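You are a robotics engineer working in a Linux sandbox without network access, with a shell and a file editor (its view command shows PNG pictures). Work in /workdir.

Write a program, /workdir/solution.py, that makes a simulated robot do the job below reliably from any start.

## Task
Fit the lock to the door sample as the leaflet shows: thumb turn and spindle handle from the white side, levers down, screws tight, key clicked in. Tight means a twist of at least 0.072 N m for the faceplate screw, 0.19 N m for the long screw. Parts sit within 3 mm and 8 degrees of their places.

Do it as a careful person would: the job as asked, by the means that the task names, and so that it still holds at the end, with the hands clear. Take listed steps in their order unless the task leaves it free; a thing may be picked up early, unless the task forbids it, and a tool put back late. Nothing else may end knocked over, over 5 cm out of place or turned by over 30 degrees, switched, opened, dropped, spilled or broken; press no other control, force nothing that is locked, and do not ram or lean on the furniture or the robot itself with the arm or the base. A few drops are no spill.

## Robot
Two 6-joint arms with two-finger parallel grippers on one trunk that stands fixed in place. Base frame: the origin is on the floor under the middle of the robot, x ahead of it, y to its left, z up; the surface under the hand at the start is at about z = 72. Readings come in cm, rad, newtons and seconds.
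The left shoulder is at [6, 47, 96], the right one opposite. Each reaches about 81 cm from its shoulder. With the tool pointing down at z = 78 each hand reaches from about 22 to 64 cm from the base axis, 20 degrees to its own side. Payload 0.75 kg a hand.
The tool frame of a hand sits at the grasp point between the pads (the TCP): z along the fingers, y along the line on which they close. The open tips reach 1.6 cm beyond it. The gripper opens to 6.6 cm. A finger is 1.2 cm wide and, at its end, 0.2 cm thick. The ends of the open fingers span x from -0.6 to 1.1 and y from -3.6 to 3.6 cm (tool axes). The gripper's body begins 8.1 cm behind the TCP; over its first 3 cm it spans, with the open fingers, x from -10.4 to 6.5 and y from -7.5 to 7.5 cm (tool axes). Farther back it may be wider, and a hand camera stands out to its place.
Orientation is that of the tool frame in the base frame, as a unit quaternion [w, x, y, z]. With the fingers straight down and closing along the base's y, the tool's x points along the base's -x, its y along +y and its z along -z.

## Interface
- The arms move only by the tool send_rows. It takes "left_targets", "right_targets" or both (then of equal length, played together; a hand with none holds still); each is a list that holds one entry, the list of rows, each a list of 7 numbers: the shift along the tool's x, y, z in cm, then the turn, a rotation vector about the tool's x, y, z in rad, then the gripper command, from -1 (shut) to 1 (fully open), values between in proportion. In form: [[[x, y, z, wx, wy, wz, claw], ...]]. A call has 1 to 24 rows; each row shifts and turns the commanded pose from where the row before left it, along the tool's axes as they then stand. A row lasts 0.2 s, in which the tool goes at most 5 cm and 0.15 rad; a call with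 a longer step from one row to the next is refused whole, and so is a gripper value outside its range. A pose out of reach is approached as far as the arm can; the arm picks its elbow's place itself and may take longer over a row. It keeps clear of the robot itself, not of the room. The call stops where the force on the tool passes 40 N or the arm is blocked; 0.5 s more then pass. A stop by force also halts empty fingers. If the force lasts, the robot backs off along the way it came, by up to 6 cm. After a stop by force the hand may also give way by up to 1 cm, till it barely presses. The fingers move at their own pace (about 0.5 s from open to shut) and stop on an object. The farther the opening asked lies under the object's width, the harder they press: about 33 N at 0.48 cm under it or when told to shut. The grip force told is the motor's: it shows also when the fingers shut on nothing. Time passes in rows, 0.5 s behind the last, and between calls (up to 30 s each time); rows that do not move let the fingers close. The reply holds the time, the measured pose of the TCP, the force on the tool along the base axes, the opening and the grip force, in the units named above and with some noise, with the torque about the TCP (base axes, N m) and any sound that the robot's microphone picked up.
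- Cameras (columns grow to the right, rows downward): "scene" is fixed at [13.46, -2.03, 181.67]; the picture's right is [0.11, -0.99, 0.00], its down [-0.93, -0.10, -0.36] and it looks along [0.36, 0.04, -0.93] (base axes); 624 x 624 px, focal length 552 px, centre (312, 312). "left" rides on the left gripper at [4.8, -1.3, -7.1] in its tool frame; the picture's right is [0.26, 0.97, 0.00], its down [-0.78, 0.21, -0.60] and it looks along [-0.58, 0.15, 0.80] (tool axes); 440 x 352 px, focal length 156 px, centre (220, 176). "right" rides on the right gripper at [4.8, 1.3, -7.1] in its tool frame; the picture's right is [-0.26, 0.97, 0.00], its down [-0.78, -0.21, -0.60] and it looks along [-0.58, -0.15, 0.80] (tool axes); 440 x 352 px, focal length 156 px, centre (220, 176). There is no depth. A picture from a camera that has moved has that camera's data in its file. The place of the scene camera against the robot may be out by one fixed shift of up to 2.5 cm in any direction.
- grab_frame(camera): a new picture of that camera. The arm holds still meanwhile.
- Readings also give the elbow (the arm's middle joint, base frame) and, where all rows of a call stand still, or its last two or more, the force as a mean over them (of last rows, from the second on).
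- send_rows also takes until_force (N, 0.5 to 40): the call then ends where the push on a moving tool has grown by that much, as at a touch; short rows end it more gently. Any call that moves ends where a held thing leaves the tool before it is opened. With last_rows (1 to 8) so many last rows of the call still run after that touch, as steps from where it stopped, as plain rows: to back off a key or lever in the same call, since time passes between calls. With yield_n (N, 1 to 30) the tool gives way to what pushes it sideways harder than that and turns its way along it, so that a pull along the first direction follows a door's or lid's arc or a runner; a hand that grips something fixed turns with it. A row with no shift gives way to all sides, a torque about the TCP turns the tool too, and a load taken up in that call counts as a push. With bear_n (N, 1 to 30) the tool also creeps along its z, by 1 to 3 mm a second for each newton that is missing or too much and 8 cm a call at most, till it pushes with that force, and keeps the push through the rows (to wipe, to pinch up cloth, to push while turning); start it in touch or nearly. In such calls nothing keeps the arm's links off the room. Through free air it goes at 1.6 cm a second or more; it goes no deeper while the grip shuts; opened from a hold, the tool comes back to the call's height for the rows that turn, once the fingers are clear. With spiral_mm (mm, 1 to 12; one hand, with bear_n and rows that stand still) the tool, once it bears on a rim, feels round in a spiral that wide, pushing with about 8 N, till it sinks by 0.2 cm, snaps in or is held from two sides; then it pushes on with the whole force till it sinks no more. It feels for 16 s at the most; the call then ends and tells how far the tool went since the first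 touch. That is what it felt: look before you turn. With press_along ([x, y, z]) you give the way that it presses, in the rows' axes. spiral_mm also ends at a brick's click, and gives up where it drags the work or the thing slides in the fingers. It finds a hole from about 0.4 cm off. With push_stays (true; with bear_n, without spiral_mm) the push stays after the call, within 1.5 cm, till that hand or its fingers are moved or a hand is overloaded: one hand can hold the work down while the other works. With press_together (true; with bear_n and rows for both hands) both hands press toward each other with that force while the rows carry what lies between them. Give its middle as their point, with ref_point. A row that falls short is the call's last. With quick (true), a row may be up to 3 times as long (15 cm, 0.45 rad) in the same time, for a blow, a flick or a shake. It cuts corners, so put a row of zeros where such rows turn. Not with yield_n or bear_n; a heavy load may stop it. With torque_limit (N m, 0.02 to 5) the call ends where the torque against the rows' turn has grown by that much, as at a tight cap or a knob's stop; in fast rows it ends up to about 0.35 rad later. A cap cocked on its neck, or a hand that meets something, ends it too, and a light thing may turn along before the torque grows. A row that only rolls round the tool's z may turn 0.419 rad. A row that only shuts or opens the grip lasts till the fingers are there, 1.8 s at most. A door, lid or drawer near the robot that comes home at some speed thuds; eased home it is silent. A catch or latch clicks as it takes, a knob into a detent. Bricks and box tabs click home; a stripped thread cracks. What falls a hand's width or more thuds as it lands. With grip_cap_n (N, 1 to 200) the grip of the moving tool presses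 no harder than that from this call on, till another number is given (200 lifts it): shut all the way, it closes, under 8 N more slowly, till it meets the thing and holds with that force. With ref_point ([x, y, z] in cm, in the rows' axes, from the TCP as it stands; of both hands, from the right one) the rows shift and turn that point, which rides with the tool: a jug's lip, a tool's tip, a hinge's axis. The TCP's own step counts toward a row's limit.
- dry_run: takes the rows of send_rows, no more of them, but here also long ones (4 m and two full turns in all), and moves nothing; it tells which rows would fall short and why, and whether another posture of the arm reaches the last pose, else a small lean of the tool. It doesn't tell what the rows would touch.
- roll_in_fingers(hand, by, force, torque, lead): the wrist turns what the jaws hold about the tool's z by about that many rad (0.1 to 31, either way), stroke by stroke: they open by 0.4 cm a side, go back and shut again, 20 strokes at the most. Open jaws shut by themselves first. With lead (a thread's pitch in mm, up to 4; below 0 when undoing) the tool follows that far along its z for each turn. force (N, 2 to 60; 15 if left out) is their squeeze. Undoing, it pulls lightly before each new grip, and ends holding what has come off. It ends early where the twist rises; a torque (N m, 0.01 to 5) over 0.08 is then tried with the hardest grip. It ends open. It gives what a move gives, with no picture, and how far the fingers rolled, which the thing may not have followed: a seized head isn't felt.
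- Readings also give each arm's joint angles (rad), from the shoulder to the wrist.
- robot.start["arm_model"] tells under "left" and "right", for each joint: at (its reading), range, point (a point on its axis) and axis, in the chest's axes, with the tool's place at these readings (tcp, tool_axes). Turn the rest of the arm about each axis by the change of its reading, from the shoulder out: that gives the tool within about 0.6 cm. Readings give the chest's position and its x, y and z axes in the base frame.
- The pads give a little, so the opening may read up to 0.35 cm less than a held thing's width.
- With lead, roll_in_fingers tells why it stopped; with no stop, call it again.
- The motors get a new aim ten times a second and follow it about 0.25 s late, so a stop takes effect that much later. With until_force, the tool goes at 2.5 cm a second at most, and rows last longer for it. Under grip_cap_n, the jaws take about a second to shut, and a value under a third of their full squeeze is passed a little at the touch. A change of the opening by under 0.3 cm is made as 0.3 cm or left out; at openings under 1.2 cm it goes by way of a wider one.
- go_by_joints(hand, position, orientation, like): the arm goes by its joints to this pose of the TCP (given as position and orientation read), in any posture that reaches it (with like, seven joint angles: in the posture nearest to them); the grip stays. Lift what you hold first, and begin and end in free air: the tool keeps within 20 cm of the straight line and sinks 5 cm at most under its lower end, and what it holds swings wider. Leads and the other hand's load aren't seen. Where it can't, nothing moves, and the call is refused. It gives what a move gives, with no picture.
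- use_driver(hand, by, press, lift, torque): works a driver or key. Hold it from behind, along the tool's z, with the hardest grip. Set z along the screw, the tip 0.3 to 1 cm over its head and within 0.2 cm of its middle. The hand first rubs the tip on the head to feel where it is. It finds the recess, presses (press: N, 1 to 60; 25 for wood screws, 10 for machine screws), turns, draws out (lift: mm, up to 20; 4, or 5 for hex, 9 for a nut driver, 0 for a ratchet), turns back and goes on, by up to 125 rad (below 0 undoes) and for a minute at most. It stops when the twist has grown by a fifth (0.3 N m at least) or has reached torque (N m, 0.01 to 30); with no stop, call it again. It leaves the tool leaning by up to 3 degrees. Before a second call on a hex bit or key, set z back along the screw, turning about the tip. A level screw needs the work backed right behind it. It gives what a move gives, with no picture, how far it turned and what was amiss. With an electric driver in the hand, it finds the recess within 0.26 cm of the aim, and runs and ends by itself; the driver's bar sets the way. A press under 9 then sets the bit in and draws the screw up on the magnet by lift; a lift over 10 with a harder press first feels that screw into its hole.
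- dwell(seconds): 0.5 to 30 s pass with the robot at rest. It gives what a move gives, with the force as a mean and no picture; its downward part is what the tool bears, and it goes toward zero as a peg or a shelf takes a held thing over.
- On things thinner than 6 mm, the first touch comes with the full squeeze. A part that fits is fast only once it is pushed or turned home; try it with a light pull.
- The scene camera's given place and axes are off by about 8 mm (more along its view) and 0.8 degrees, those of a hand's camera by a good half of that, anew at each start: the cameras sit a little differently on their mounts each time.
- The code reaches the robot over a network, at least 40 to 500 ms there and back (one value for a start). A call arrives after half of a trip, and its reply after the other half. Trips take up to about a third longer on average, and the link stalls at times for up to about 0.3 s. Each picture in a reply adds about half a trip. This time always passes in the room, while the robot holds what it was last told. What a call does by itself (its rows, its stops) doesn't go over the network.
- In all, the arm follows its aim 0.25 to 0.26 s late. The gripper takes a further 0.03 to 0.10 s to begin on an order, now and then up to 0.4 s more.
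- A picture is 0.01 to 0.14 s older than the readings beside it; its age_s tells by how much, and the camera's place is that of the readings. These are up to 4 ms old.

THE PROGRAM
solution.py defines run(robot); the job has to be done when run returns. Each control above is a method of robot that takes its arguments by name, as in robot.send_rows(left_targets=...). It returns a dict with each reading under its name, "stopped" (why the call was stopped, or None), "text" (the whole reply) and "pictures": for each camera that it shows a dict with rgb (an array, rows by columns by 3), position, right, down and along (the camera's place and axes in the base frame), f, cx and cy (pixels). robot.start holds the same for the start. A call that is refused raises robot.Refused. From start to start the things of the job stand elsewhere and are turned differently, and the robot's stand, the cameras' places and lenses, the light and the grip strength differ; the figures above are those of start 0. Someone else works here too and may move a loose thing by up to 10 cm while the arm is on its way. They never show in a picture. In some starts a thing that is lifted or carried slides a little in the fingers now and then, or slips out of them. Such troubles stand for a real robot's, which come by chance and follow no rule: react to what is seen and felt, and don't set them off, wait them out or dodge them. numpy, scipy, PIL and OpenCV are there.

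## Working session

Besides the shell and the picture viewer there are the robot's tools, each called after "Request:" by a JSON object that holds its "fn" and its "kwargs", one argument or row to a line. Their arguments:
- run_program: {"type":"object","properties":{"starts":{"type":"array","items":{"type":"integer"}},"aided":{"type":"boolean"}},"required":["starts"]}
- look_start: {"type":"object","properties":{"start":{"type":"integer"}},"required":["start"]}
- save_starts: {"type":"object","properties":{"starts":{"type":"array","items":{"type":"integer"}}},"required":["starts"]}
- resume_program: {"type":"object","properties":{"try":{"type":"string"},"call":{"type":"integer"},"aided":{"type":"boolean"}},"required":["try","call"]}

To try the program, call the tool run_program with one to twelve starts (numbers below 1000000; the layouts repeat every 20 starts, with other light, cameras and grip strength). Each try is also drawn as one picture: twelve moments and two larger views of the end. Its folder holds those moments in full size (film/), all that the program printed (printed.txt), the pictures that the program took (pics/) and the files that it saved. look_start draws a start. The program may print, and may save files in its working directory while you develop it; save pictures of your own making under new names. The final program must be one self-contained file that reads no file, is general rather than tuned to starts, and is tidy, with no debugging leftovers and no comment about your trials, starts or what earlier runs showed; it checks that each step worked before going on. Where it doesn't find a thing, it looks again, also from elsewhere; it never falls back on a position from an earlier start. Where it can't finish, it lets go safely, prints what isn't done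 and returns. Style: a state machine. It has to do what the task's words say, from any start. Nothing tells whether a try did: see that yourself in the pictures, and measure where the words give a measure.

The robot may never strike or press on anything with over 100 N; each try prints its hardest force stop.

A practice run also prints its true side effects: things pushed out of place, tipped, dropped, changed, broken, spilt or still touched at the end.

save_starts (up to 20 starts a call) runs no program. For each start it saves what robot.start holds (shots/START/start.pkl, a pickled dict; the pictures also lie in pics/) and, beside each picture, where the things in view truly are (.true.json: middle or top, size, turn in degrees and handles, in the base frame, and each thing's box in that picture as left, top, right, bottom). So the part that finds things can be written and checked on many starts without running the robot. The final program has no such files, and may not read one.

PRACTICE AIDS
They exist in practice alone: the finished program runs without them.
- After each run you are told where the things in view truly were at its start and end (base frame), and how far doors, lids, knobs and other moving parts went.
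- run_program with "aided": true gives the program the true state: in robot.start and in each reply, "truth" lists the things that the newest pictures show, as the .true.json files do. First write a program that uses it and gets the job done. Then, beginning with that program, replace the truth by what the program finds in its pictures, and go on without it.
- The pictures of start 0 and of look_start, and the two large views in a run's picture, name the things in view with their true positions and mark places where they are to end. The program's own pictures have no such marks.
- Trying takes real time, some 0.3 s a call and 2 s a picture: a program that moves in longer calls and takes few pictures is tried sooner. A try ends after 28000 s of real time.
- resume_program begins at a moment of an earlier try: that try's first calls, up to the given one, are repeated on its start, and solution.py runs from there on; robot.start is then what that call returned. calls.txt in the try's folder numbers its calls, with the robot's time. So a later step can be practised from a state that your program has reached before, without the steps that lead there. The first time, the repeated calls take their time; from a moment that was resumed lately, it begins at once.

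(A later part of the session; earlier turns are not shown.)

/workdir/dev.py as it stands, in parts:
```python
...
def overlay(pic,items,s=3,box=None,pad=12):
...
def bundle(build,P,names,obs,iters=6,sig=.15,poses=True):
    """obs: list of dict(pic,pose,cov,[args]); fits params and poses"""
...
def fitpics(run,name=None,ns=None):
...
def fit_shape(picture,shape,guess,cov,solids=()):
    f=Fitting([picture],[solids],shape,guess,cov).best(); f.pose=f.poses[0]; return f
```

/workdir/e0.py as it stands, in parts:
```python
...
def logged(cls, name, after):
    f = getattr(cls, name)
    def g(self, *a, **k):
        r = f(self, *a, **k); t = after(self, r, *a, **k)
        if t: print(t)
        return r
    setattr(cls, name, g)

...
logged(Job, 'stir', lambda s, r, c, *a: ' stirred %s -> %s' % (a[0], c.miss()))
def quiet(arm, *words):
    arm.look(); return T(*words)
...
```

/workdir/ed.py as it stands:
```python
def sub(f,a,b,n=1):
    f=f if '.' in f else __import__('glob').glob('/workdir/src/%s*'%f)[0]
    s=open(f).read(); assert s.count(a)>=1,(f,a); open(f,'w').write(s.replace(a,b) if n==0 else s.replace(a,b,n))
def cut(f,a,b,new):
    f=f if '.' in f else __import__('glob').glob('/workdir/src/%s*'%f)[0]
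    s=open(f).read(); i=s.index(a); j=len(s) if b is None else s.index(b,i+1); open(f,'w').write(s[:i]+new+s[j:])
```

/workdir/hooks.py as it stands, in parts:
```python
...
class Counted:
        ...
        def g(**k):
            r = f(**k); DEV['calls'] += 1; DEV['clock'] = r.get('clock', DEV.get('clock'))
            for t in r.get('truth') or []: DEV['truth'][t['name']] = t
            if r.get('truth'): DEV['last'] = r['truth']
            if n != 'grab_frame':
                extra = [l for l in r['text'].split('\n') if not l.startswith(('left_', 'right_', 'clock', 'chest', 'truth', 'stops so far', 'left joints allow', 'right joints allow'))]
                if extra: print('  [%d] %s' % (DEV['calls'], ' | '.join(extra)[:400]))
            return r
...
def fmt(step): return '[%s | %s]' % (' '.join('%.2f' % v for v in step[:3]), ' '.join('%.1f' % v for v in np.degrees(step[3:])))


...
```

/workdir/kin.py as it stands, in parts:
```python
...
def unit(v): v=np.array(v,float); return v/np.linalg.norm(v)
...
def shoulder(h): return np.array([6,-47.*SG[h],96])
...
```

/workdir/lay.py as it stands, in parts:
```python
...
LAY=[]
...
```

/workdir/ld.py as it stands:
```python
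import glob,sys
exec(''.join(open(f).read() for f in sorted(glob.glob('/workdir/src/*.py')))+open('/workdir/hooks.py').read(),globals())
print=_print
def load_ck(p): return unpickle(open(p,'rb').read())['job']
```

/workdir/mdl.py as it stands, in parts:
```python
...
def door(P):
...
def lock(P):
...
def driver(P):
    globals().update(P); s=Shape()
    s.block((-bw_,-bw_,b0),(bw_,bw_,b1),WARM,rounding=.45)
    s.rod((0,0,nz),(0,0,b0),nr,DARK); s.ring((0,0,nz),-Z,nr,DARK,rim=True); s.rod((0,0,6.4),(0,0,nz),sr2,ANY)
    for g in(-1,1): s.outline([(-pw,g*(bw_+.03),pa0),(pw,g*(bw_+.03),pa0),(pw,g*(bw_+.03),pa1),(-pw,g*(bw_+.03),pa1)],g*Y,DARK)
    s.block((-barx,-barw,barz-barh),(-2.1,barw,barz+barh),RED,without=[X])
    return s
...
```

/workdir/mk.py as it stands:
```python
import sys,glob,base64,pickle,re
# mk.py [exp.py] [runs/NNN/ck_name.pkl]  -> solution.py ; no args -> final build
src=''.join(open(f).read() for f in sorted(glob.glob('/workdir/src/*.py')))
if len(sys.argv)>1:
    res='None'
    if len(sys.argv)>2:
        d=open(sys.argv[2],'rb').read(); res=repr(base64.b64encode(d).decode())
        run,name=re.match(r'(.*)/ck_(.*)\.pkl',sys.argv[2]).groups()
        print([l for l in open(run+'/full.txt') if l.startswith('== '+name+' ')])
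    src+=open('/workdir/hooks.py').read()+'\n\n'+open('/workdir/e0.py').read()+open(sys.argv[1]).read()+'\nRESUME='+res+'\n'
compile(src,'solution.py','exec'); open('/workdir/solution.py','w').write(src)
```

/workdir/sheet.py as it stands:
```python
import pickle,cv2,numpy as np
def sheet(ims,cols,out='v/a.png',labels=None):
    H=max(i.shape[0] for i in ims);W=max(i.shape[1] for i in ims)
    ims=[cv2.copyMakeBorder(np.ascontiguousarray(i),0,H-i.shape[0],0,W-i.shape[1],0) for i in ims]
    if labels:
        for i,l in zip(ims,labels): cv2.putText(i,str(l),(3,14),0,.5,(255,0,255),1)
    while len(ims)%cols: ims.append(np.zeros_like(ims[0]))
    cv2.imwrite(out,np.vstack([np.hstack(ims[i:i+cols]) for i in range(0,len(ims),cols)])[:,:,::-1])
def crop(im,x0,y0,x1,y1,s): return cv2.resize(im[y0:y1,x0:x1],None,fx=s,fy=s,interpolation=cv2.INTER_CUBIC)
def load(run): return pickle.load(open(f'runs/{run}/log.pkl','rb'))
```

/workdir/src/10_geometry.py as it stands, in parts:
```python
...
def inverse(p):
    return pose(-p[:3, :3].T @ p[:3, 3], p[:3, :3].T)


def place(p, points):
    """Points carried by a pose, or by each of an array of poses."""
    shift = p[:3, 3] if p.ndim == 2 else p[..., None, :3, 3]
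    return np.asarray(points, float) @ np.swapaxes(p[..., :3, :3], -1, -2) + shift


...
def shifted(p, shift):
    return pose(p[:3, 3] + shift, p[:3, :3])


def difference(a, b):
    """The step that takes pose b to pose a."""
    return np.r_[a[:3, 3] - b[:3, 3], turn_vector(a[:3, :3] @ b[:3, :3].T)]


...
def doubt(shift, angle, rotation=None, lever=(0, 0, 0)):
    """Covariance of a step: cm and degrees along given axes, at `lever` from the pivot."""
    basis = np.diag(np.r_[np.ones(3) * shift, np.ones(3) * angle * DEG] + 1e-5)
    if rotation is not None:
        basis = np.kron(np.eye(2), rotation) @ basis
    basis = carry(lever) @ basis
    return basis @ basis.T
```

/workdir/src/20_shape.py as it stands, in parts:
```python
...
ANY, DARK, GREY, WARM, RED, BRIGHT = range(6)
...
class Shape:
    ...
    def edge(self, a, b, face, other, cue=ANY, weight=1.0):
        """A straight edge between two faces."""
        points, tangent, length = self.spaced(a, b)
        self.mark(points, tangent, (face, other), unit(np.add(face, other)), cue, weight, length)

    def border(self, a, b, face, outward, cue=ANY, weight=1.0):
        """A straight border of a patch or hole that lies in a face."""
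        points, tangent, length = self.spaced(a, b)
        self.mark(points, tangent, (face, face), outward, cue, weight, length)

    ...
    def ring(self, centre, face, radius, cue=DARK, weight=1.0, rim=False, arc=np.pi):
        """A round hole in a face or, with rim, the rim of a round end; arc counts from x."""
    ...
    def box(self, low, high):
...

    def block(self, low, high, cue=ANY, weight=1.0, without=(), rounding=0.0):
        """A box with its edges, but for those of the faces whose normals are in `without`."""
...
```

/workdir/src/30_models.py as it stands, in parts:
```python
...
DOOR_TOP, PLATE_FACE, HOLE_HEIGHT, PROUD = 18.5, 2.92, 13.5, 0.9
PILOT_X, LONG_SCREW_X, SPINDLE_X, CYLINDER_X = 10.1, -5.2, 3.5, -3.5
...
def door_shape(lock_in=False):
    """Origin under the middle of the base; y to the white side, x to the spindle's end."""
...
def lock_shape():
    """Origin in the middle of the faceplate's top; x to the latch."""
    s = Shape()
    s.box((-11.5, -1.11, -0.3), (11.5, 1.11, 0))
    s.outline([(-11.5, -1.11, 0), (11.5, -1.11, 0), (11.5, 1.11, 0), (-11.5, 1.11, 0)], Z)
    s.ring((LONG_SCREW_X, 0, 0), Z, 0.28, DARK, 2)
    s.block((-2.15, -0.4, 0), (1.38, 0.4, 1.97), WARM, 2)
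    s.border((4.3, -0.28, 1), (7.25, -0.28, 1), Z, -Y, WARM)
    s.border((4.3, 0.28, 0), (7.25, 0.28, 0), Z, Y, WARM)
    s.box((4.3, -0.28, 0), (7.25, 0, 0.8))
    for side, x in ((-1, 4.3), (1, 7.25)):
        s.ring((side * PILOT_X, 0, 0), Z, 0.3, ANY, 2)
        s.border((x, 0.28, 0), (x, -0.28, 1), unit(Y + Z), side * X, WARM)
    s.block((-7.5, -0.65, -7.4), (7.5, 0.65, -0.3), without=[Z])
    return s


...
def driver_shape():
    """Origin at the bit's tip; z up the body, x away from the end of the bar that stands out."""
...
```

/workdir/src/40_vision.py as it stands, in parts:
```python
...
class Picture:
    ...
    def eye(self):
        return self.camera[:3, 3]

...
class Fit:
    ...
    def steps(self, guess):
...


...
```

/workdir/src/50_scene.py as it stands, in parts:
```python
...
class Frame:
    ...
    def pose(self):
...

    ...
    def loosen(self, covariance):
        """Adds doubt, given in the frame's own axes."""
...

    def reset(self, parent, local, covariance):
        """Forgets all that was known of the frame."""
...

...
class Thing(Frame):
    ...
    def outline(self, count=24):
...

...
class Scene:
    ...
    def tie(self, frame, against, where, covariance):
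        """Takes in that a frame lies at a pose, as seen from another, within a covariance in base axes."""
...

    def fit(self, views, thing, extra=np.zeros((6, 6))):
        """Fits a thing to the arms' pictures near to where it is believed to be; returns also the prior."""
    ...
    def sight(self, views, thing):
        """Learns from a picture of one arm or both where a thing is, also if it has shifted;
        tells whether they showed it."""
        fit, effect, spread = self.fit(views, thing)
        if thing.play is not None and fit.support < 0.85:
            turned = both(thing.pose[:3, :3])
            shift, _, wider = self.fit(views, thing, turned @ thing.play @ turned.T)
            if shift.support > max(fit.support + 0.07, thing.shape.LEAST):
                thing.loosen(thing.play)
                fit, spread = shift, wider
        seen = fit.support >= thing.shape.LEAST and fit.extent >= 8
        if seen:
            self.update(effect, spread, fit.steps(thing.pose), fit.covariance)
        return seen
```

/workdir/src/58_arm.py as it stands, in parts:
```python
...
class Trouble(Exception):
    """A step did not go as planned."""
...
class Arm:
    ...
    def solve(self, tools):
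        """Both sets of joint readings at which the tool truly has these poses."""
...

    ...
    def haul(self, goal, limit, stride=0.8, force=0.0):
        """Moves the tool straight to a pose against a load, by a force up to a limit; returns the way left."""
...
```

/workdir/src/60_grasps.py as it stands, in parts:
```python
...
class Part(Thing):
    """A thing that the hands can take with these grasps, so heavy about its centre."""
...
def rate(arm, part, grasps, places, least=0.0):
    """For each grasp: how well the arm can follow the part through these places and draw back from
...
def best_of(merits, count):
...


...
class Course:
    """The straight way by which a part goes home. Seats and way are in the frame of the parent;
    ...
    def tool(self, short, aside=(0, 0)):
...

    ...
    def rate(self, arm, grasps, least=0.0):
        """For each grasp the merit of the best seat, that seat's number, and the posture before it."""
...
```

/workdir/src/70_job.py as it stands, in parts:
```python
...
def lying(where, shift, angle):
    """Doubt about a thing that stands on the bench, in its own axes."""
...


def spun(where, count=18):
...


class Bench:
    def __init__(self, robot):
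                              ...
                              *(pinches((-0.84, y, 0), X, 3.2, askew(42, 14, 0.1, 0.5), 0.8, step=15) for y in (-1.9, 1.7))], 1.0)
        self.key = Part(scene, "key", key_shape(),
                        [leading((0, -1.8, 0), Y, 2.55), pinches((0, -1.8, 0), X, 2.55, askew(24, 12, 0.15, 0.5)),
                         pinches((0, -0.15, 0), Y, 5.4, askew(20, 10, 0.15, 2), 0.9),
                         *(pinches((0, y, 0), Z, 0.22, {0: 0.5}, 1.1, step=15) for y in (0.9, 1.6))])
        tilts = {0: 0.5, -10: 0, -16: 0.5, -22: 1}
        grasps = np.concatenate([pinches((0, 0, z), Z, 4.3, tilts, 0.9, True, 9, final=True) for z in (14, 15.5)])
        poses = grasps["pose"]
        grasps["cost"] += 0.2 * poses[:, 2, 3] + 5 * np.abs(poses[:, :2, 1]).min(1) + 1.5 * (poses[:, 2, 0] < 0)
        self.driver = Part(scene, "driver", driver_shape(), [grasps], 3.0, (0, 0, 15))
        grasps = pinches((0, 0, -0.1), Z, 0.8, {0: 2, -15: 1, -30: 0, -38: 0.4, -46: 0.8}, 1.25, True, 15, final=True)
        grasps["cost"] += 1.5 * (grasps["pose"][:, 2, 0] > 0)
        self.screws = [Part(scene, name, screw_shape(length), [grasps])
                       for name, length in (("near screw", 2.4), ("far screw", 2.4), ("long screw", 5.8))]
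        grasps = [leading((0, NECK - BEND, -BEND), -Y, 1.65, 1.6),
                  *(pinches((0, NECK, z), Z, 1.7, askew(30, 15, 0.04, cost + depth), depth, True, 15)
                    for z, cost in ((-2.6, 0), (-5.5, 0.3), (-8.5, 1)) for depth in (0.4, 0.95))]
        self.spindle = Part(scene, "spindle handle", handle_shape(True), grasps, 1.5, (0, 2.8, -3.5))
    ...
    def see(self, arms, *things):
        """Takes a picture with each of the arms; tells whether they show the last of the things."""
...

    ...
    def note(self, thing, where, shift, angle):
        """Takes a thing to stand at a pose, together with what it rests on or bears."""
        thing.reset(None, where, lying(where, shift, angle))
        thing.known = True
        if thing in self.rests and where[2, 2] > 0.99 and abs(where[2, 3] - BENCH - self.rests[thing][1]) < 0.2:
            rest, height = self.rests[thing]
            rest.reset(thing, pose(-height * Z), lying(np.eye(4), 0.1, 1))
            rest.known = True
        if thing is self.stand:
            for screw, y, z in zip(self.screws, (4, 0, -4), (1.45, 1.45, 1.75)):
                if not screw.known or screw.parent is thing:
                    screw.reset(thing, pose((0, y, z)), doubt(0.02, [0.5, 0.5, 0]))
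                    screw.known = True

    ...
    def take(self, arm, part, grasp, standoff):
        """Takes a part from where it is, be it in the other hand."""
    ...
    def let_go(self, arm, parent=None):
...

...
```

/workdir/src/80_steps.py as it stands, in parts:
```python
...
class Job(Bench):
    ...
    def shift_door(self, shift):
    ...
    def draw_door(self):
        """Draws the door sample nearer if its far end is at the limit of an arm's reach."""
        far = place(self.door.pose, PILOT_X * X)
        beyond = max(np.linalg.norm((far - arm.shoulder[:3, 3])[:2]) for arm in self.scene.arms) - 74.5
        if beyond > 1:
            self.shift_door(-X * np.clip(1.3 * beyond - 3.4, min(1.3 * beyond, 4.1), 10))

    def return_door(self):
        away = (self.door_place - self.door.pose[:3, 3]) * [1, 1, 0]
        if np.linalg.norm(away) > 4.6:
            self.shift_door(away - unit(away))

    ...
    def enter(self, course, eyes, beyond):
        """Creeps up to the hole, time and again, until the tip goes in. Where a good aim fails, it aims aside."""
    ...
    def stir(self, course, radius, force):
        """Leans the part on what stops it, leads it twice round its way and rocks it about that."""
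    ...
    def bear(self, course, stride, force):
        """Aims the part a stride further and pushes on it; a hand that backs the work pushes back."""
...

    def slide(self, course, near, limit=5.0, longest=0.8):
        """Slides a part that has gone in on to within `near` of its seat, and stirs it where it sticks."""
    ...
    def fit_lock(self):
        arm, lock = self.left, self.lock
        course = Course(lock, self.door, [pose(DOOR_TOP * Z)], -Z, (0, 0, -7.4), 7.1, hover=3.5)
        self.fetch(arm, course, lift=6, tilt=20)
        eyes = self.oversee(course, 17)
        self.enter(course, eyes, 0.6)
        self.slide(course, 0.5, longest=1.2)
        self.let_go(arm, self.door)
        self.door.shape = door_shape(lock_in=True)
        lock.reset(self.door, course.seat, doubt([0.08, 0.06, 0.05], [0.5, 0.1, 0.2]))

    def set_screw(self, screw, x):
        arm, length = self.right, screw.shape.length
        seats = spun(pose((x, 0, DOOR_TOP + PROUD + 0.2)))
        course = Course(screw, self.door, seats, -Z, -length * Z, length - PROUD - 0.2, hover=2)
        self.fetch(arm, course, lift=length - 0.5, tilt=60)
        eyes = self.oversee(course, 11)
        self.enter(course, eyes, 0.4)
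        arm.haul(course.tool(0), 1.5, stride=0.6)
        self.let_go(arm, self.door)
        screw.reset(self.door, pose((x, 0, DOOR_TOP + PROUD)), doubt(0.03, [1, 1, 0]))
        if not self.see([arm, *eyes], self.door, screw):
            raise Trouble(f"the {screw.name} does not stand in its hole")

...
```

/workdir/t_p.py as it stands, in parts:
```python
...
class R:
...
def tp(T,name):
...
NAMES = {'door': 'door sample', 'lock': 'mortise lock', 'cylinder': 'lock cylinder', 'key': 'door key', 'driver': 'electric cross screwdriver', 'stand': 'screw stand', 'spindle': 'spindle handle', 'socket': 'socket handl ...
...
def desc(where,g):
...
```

View /workdir/v/a.png

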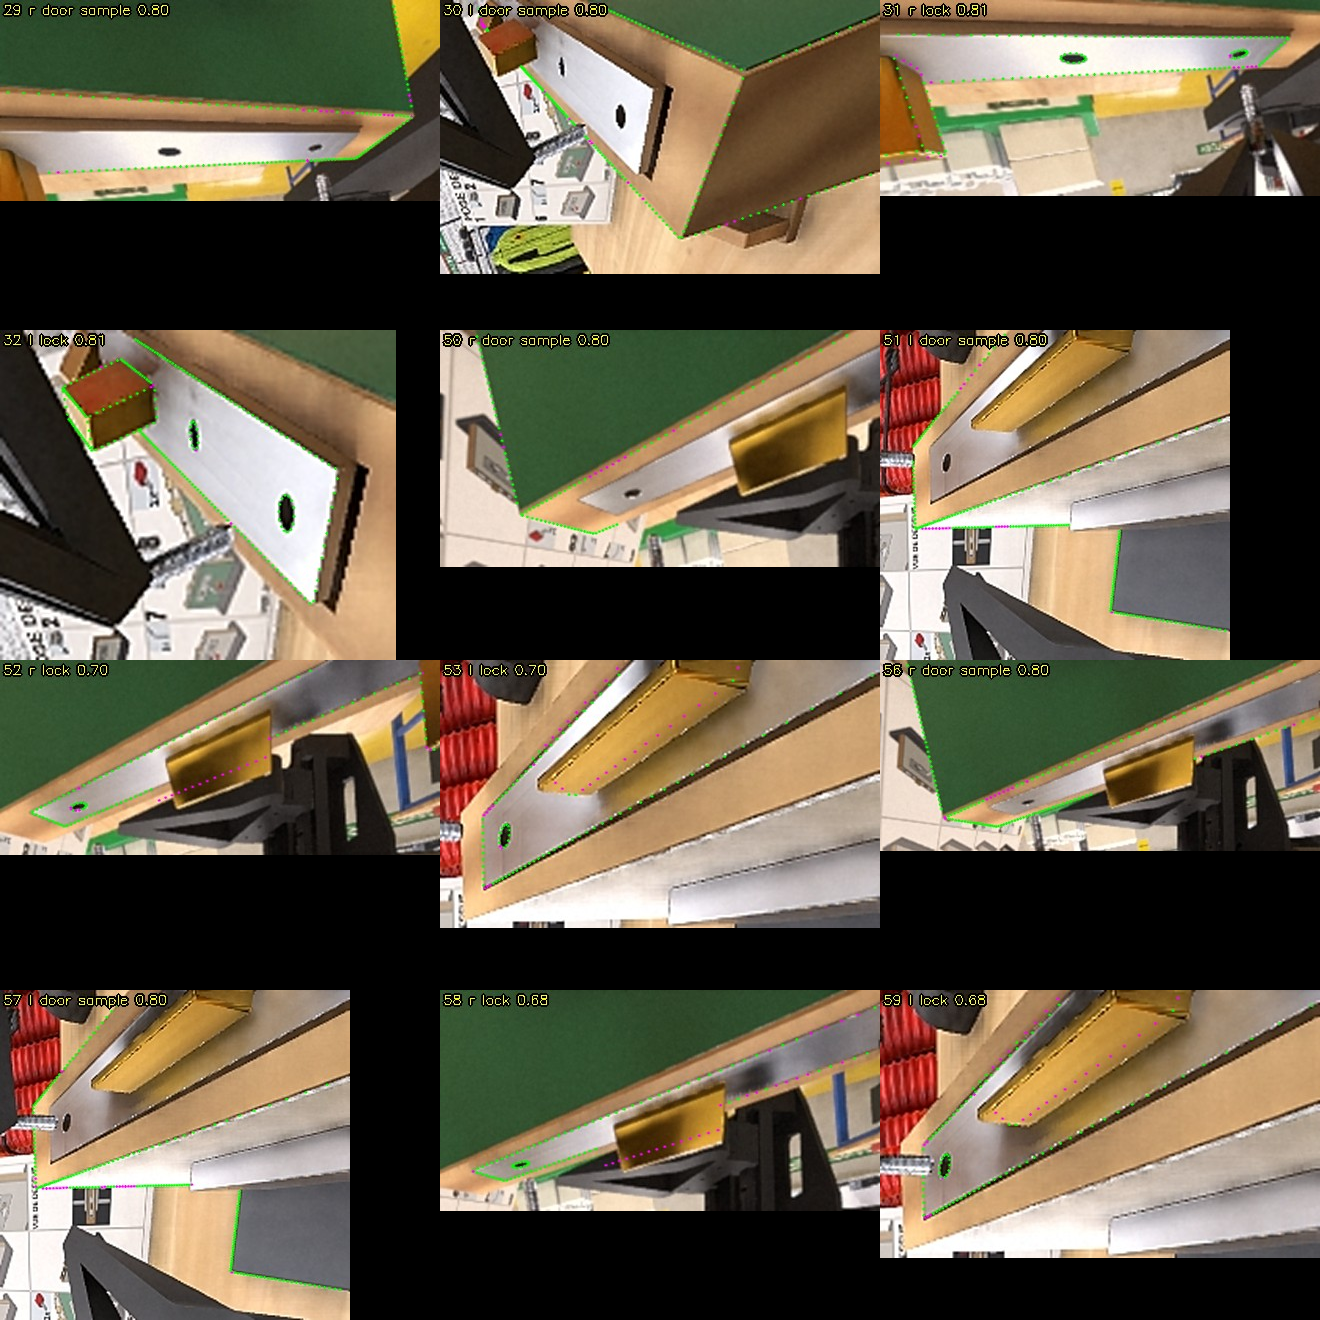

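```bash
cd /workdir && cat > t_q.py <<'EOF'
from ld import *
from t_p import desc
j=load_ck('runs/070_start43/ck_fail.pkl'); a=j.right
c=Course(j.driver,j.screws[1],spun(np.eye(4)),-Z,(0,0,0),0,hover=3)
print(a.joints, c.rate(a,j.driver.held,-.2))
for s in c.seats:
    m,q=rate(a,j.driver,j.driver.held,[c.place(3,s),c.place(0,s)],-.2)
    if np.isfinite(m[0]): print(m,q[0,0])
j=load_ck('runs/070_start56/ck_fail.pkl'); a=j.right; sc=j.screws[1]
c=Course(sc,j.door,spun(pose((PILOT_X,0,DOOR_TOP+1.1))),-Z,-2.4*Z,1.3,hover=2)
e=c.rate(a,sc.grasps)[0]; r=rate(a,sc,sc.grasps,[shifted(sc.pose,2*Z),sc.pose])[0]
print(j.door.pose[:3,3],np.degrees(a.links.offsets),np.isfinite(e).sum(),np.isfinite(r).sum(),np.isfinite(e+r).sum())
print({desc(sc.pose,g['pose'])[-3:] for g in sc.grasps[np.isfinite(e)]},{desc(sc.pose,g['pose'])[-3:] for g in sc.grasps[np.isfinite(r)]})
EOF
python3 t_q.py
cat > t_r.py <<'EOF'
from t_p import *
for n in range(20):
    b=Bench(R(n)); T=LAY[n]
    if 'electric cross screwdriver' not in T: continue
    for a,nm in NAMES.items(): b.note(getattr(b,a),tp(T,nm),.3,2)
    d=b.door; far=place(d.pose,(PILOT_X,0,0)); ex=max(np.hypot(*(far-a.shoulder[:3,3])[:2]) for a in b.scene.arms)-74.5
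    if ex>1: d.local=shifted(d.local,-X*np.clip(1.3 * ex - 3.4, min(1.3 * ex, 4.1), 10))
    b.lock.reset(d,pose(DOOR_TOP*Z),doubt(0,0)); b.rests[b.lock][0].known=False
    p=b.driver; r=rate(b.right,p,p.grasps,[shifted(p.pose,8*Z),p.pose])[0]
    E=[Course(p,d,spun(pose((x,0,DOOR_TOP+.9))),-Z,(0,0,0),0,hover=3).rate(b.right,p.grasps)[0] for x in (-PILOT_X,PILOT_X)]
    out='%2d'%n
    for up in (1,-1):
        m=np.where(up*p.grasps['pose'][:,2,0]>0,r+E[0]+E[1],-np.inf)
        for k in best_of(m,1): out+=' | %s %.1f %.1f %.1f (%d)'%(desc(p.pose,p.grasps[k]['pose']),r[k],E[0][k],E[1][k],np.isfinite(m).sum())
    print(out)
EOF
python3 t_r.py
```

```text
[0.553 0.661 1.012 1.404 1.362 1.449] (array([2.887]), array([16]), array([[ 0.601,  0.741,  0.915, -1.881, -0.329, -1.321]]))
[2.541] [ 0.849  0.889  0.644 -1.233  0.66  -1.89 ]
[2.459] [ 0.731  0.721  0.954  1.967 -0.218  1.176]
[2.887] [ 0.601  0.741  0.915 -1.881 -0.329 -1.321]
[0.766] [0.492 1.011 0.397 1.178 0.804 1.938]
[53.47   5.28  71.992] [-0.64   0.634 -0.955  1.711 -0.121  4.419] 0 88 0
set() {'30d', '46u', '38u', '38d', '46d', '30u', '15d'}
 0 |   22/10u 1.1 2.2 2.0 (100) |   13/10d 2.0 1.7 1.6 (113)
 1 |  -67/10u 0.6 2.5 2.5 (118) |   14/10d 2.0 1.8 1.6 (153)
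 2 |  -68/10u 1.1 3.3 2.2 (69) |   22/10d 1.6 1.3 0.1 (88)
 3 |   84/10u 1.9 3.3 2.7 (127) |   -6/10d 1.9 1.7 1.6 (156)
 4 |    4/10u 2.0 3.3 3.3 (88) |    4/10d 1.8 1.8 1.6 (98)
 5 |  101/10u 0.9 3.3 2.2 (63) |   11/10d 1.6 1.3 0.1 (84)
 6 |   54/10u 3.3 3.3 1.6 (62) |  -36/10d 1.7 1.7 0.6 (89)
 7 |   -0/10u 1.0 2.5 2.5 (91) |    9/10d 2.0 1.8 1.6 (100)
 8 |    0/10u 1.2 3.0 3.0 (86) |    0/10d 1.9 1.8 1.6 (103)
 9 |    2/10u 1.4 3.0 3.0 (111) |    2/10d 1.9 1.7 1.6 (124)
10 |  106/10u 0.5 3.0 1.8 (63) |   16/10d 1.7 1.3 0.1 (89)
11 |  -19/10u 3.1 3.3 3.3 (104) |  -19/10d 1.7 1.7 1.6 (118)
12 |   21/10u 1.9 3.3 3.3 (112) |   21/10d 1.9 1.7 1.6 (121)
13 |   28/10u 2.3 2.5 2.5 (115) |   19/10d 1.9 1.8 1.6 (131)
14 |   54/10u 3.3 3.3 2.2 (69) |   54/10d 1.7 1.7 0.6 (86)
15 |   61/10u 3.3 3.3 3.0 (114) |  -29/10d 1.6 1.7 1.5 (140)
16 |   31/10u 3.2 3.3 1.5 (64) |   31/10d 1.5 1.3 0.1 (81)
18 |   -7/10u 2.8 3.0 3.0 (125) |   -7/10d 1.9 1.8 1.6 (147)
19 |   34/10u 2.9 3.3 1.6 (61) |   34/10d 1.5 1.3 0.1 (86)
```

```bash
cd /workdir && cat > t_d.py <<'EOF'
from dev import *
ims=[]
def latch(P):
    s=Shape(); s.block((4.3,-P['t'],-.5),(7.25,P['t'],P['h']),WARM); return s
for s,n in ((41,52),(41,53),(43,58),(43,59),(42,52),(42,53),(40,46),(40,47)):
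    for o in fitpics('070_start%d'%s,None,[n]):
        if o['name']!='lock': print(s,n,o['name']); continue
        g=Shape(); 
        for x in (4.3,7.25):
          for y in (-.5,0,.5):
            for z in (0,.5,1): g.border((x,y-.01,z),(x,y+.01,z),unit(place(inverse(o['pose']),o['pic'].eye)-[x,y,z]),Z)
        ims.append(overlay(o['pic'],[(g,o['pose'])],420,pad=15)); print(place(inverse(o['pose']),o['pic'].eye))
sheet(ims,3)
EOF
python3 t_d.py
```

```text
[ 5.803 -8.468  4.128]
[0.885 3.592 5.075]
[ 1.664 -3.52   4.222]
[6.054 8.932 4.498]
[ 3.007 -6.895  5.063]
[-0.296  7.113  4.302]
[ 0.355 -3.686  3.439]
[6.344 8.916 5.24 ]
```

View /workdir/v/a.png

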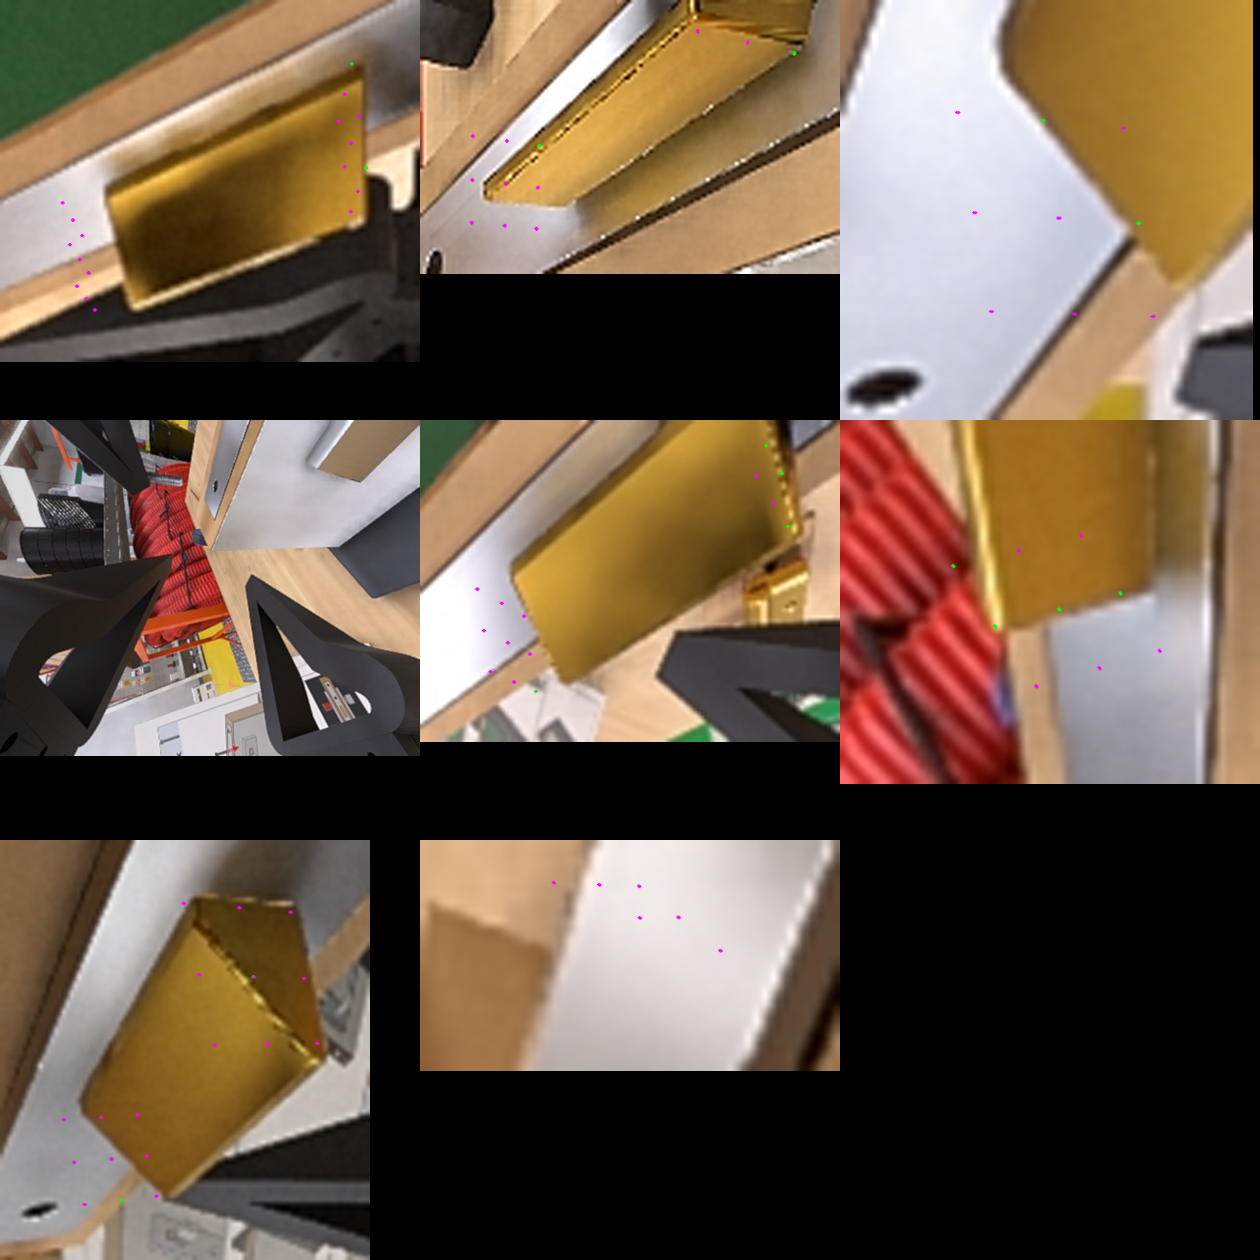

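```bash
cd /workdir && cat > t_d.py <<'EOF'
from dev import *
def build(P):
    s = Shape()
    s.box((-11.5, -1.11, -0.3), (11.5, 1.11, 0))
    s.outline([(-11.5, -P['w'], 0), (11.5, -P['w'], 0), (11.5, P['w'], 0), (-11.5, P['w'], 0)], Z)
    s.ring((LONG_SCREW_X, 0, 0), Z, P['r1'], DARK, 2)
    s.block((P['b0'], -P['by'], 0), (P['b1'], P['by'], P['bz']), WARM, 2)
    x0,x1,y0,y1,h=P['x0'],P['x1'],P['y0'],P['y1'],P['h']; slope=unit(Z-1.1*Y)
    s.edge((x0,y1,h),(x1,y1,h),Y,slope,WARM); s.border((x0,y0,0),(x1,y0,0),slope,-Y,WARM); s.border((x0,y1,0),(x1,y1,0),Y,-Z,WARM)
    for side, x in ((-1, x0), (1, x1)):
        s.ring((side * PILOT_X, 0, 0), Z, P['r2'], DARK, 2)
        s.edge((x,y0,0),(x,y1,h),slope,side*X,WARM); s.edge((x,y1,0),(x,y1,h),Y,side*X,WARM)
    s.box((x0,0,0),(x1,y1,.5)); s.box((x0,.35,0),(x1,y1,.95))
    return s
P=dict(w=1.11,r1=.28,r2=.3,b0=-2.15,b1=1.38,by=.4,bz=1.97,x0=4.3,x1=6.7,y0=-.48,y1=.5,h=1.12)
obs=[]
for s in (40,41,42,43,45,56):
    for o in fitpics('070_start%d'%s,'lock')[3:]:
        o['cov']=doubt(.1,.5); f=fit_shape(o['pic'],build(P),o['pose'],o['cov'],o['solids']); o['pose']=o['guess']=f.pose; obs.append(o)
P=bundle(build,P,list(P),obs,8,.2)
EOF
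python3 t_d.py
```

```text
w=1.112(0.002) r1=0.252(0.006) r2=0.284(0.002) b0=-2.123(0.009) b1=1.373(0.013) by=0.408(0.002) bz=1.961(0.004) x0=4.214(0.012) x1=6.807(0.010) y0=-0.491(0.006) y1=0.451(0.004) h=1.169(0.005)
support [0.79 0.73 0.68 0.72 0.79 0.79 0.93 0.77 0.93 0.75 0.88 0.72 0.9  0.69 0.78 0.66 0.79 0.88 0.85 0.85 0.85 0.74 0.76 0.91 0.74 0.82 0.76 0.82 0.8  0.83 0.84 0.76 0.8
 0.76 0.83 0.8  0.78 0.79 0.76 0.82 0.83 0.81 0.84 0.76 0.82 0.76 0.73 0.7  0.71 0.82 0.75 0.78 0.71 0.81 0.72 0.81 0.84 0.89 0.75 0.89 0.92 0.77 0.95 0.77 0.82 0.81
 0.71 0.79 0.79 0.78 0.88 0.8  0.81 0.77 0.77 0.57 0.77 0.82 0.84 0.77 0.83 0.79]
```

```bash
cd /workdir && python3 - <<'EOF'
from ed import *
cut('30',"    s.ring((LONG_SCREW_X, 0, 0), Z, 0.28","    s.block((-7.5, -0.65","""    s.ring((LONG_SCREW_X, 0, 0), Z, 0.25, DARK, 2)
    s.block((-2.12, -0.41, 0), (1.37, 0.41, 1.96), WARM, 2)
    slope = unit(Z - 1.2 * Y)
    s.edge((4.2, 0.45, 1.17), (6.8, 0.45, 1.17), Y, slope, WARM)
    s.border((4.2, -0.49, 0), (6.8, -0.49, 0), slope, -Y, WARM)
    s.border((4.2, 0.45, 0), (6.8, 0.45, 0), Y, -Z, WARM)
    s.box((4.2, -0.05, 0), (6.8, 0.45, 0.5))
    s.box((4.2, 0.35, 0), (6.8, 0.45, 1))
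    for side, x in ((-1, 4.2), (1, 6.8)):
        s.ring((side * PILOT_X, 0, 0), Z, 0.285, DARK, 3)
        s.edge((x, -0.49, 0), (x, 0.45, 1.17), slope, side * X, WARM)
        s.edge((x, 0.45, 0), (x, 0.45, 1.17), Y, side * X, WARM)
""")
sub('50',"""        if thing.play is not None and fit.support < 0.85:""","""        if thing.play is not None and fit.support < 0.78:""")
sub('50',"""            if shift.support > max(fit.support + 0.07, thing.shape.LEAST):""","""            step = shift.steps(thing.pose)
            rarity = min(0.07 + 0.02 * step @ np.linalg.solve(wider, step), 0.2)
            if shift.support > max(fit.support + rarity, thing.shape.LEAST):""")
sub('70',""" + 1.5 * (poses[:, 2, 0] < 0)
        self.driver = Part(scene, "driver", driver_shape(), [grasps]""","""
        grasps["final"] = poses[:, 2, 0] > 0
        self.driver = Part(scene, "driver", driver_shape(), [grasps]""")
sub('70',"""        if thing is self.stand:
""","""        if thing is self.driver:
            thing.loosen(doubt(0, [0.8, 0.8, 0], lever=-4 * Z))
        if thing is self.door:
            thing.play = lying(where, 0.4, 1.5)
        if thing is self.stand:
""")
cut('80',"        beyond = max(np.linalg.norm((far","    def return_door","""        beyond = max(np.linalg.norm((far - arm.shoulder[:3, 3])[:2]) - reach for arm, reach in ((self.left, 77), (self.right, 75)))
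        if beyond > 1:
            self.shift_door(-X * min(1.3 * beyond, 11))

""")
sub('80',"self.shift_door(away - unit(away))","self.shift_door(away - 2 * unit(away))")
cut('80',"        self.slide(course, 0.5, longest=1.2)","    def set_screw","""        if not self.slide(course, 0.6, longest=1.2):
            raise Trouble("the lock sticks in its mortise")
        self.door.shape = door_shape(lock_in=True)
        for radius in (0.15, 0.2, 0.25, 0.3, 0.3):
            self.bear(course, 0.3, 2)
            self.stir(course, radius, 3)
            self.let_go(arm, self.door)
            self.door.loosen(lying(self.door.pose, 0.1, 0.4))
            lock.reset(self.door, pose((DOOR_TOP + 0.15) * Z), doubt([0.1, 0.1, 0.15], [1, 0.6, 0.5]))
            if self.see([arm, *eyes], self.door, lock) and course.short + 11 * abs(lock.local[2, 0]) < 0.19:
                return self.scene.tie(lock, self.door, course.place(0), doubt([0.1, 0.08, 0.02], [0.5, 0.1, 0.3]))
            self.take(arm, lock, lock.taken, arm.joints)
        raise Trouble("the faceplate does not lie flush")

""")
sub('80',"""        self.enter(course, eyes, 0.4)
        arm.haul(course.tool(0), 1.5, stride=0.6)
""","""        for _ in range(6):
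            self.enter(course, eyes, 0.4)
            if arm.haul(course.tool(0), 1.5, stride=0.6) < 0.5:
                break
        else:
            raise Trouble(f"the {screw.name} does not go in")
""")
sub('e0.py',"def quiet(","logged(Bench, 'see', lambda s, r, arms, *t: t[-1] is s.lock and s.lock.parent is s.door and len(t) == 2 and ' lock at %s' % fmt(difference(s.lock.local, pose(DOOR_TOP * Z))))\ndef quiet(")
EOF
cat > lg.sh <<'EOF'
# lg.sh RUN [starts...] : condensed logs
r=$1; shift
for s in "$@"; do echo "--- $s"; grep -v '^  File\|^    \|^Traceback\|^\[\|^<run_path\|^$\|^cpu\|^== fail\|^== drawn\|^== surveyed\|^FAIL' runs/${r}_start$s/full.txt | cut -c1-${W:-230} | grep -v "${X:-zzz}"; done
EOF
python3 mk.py e1.py
```

```text
(no output)
```

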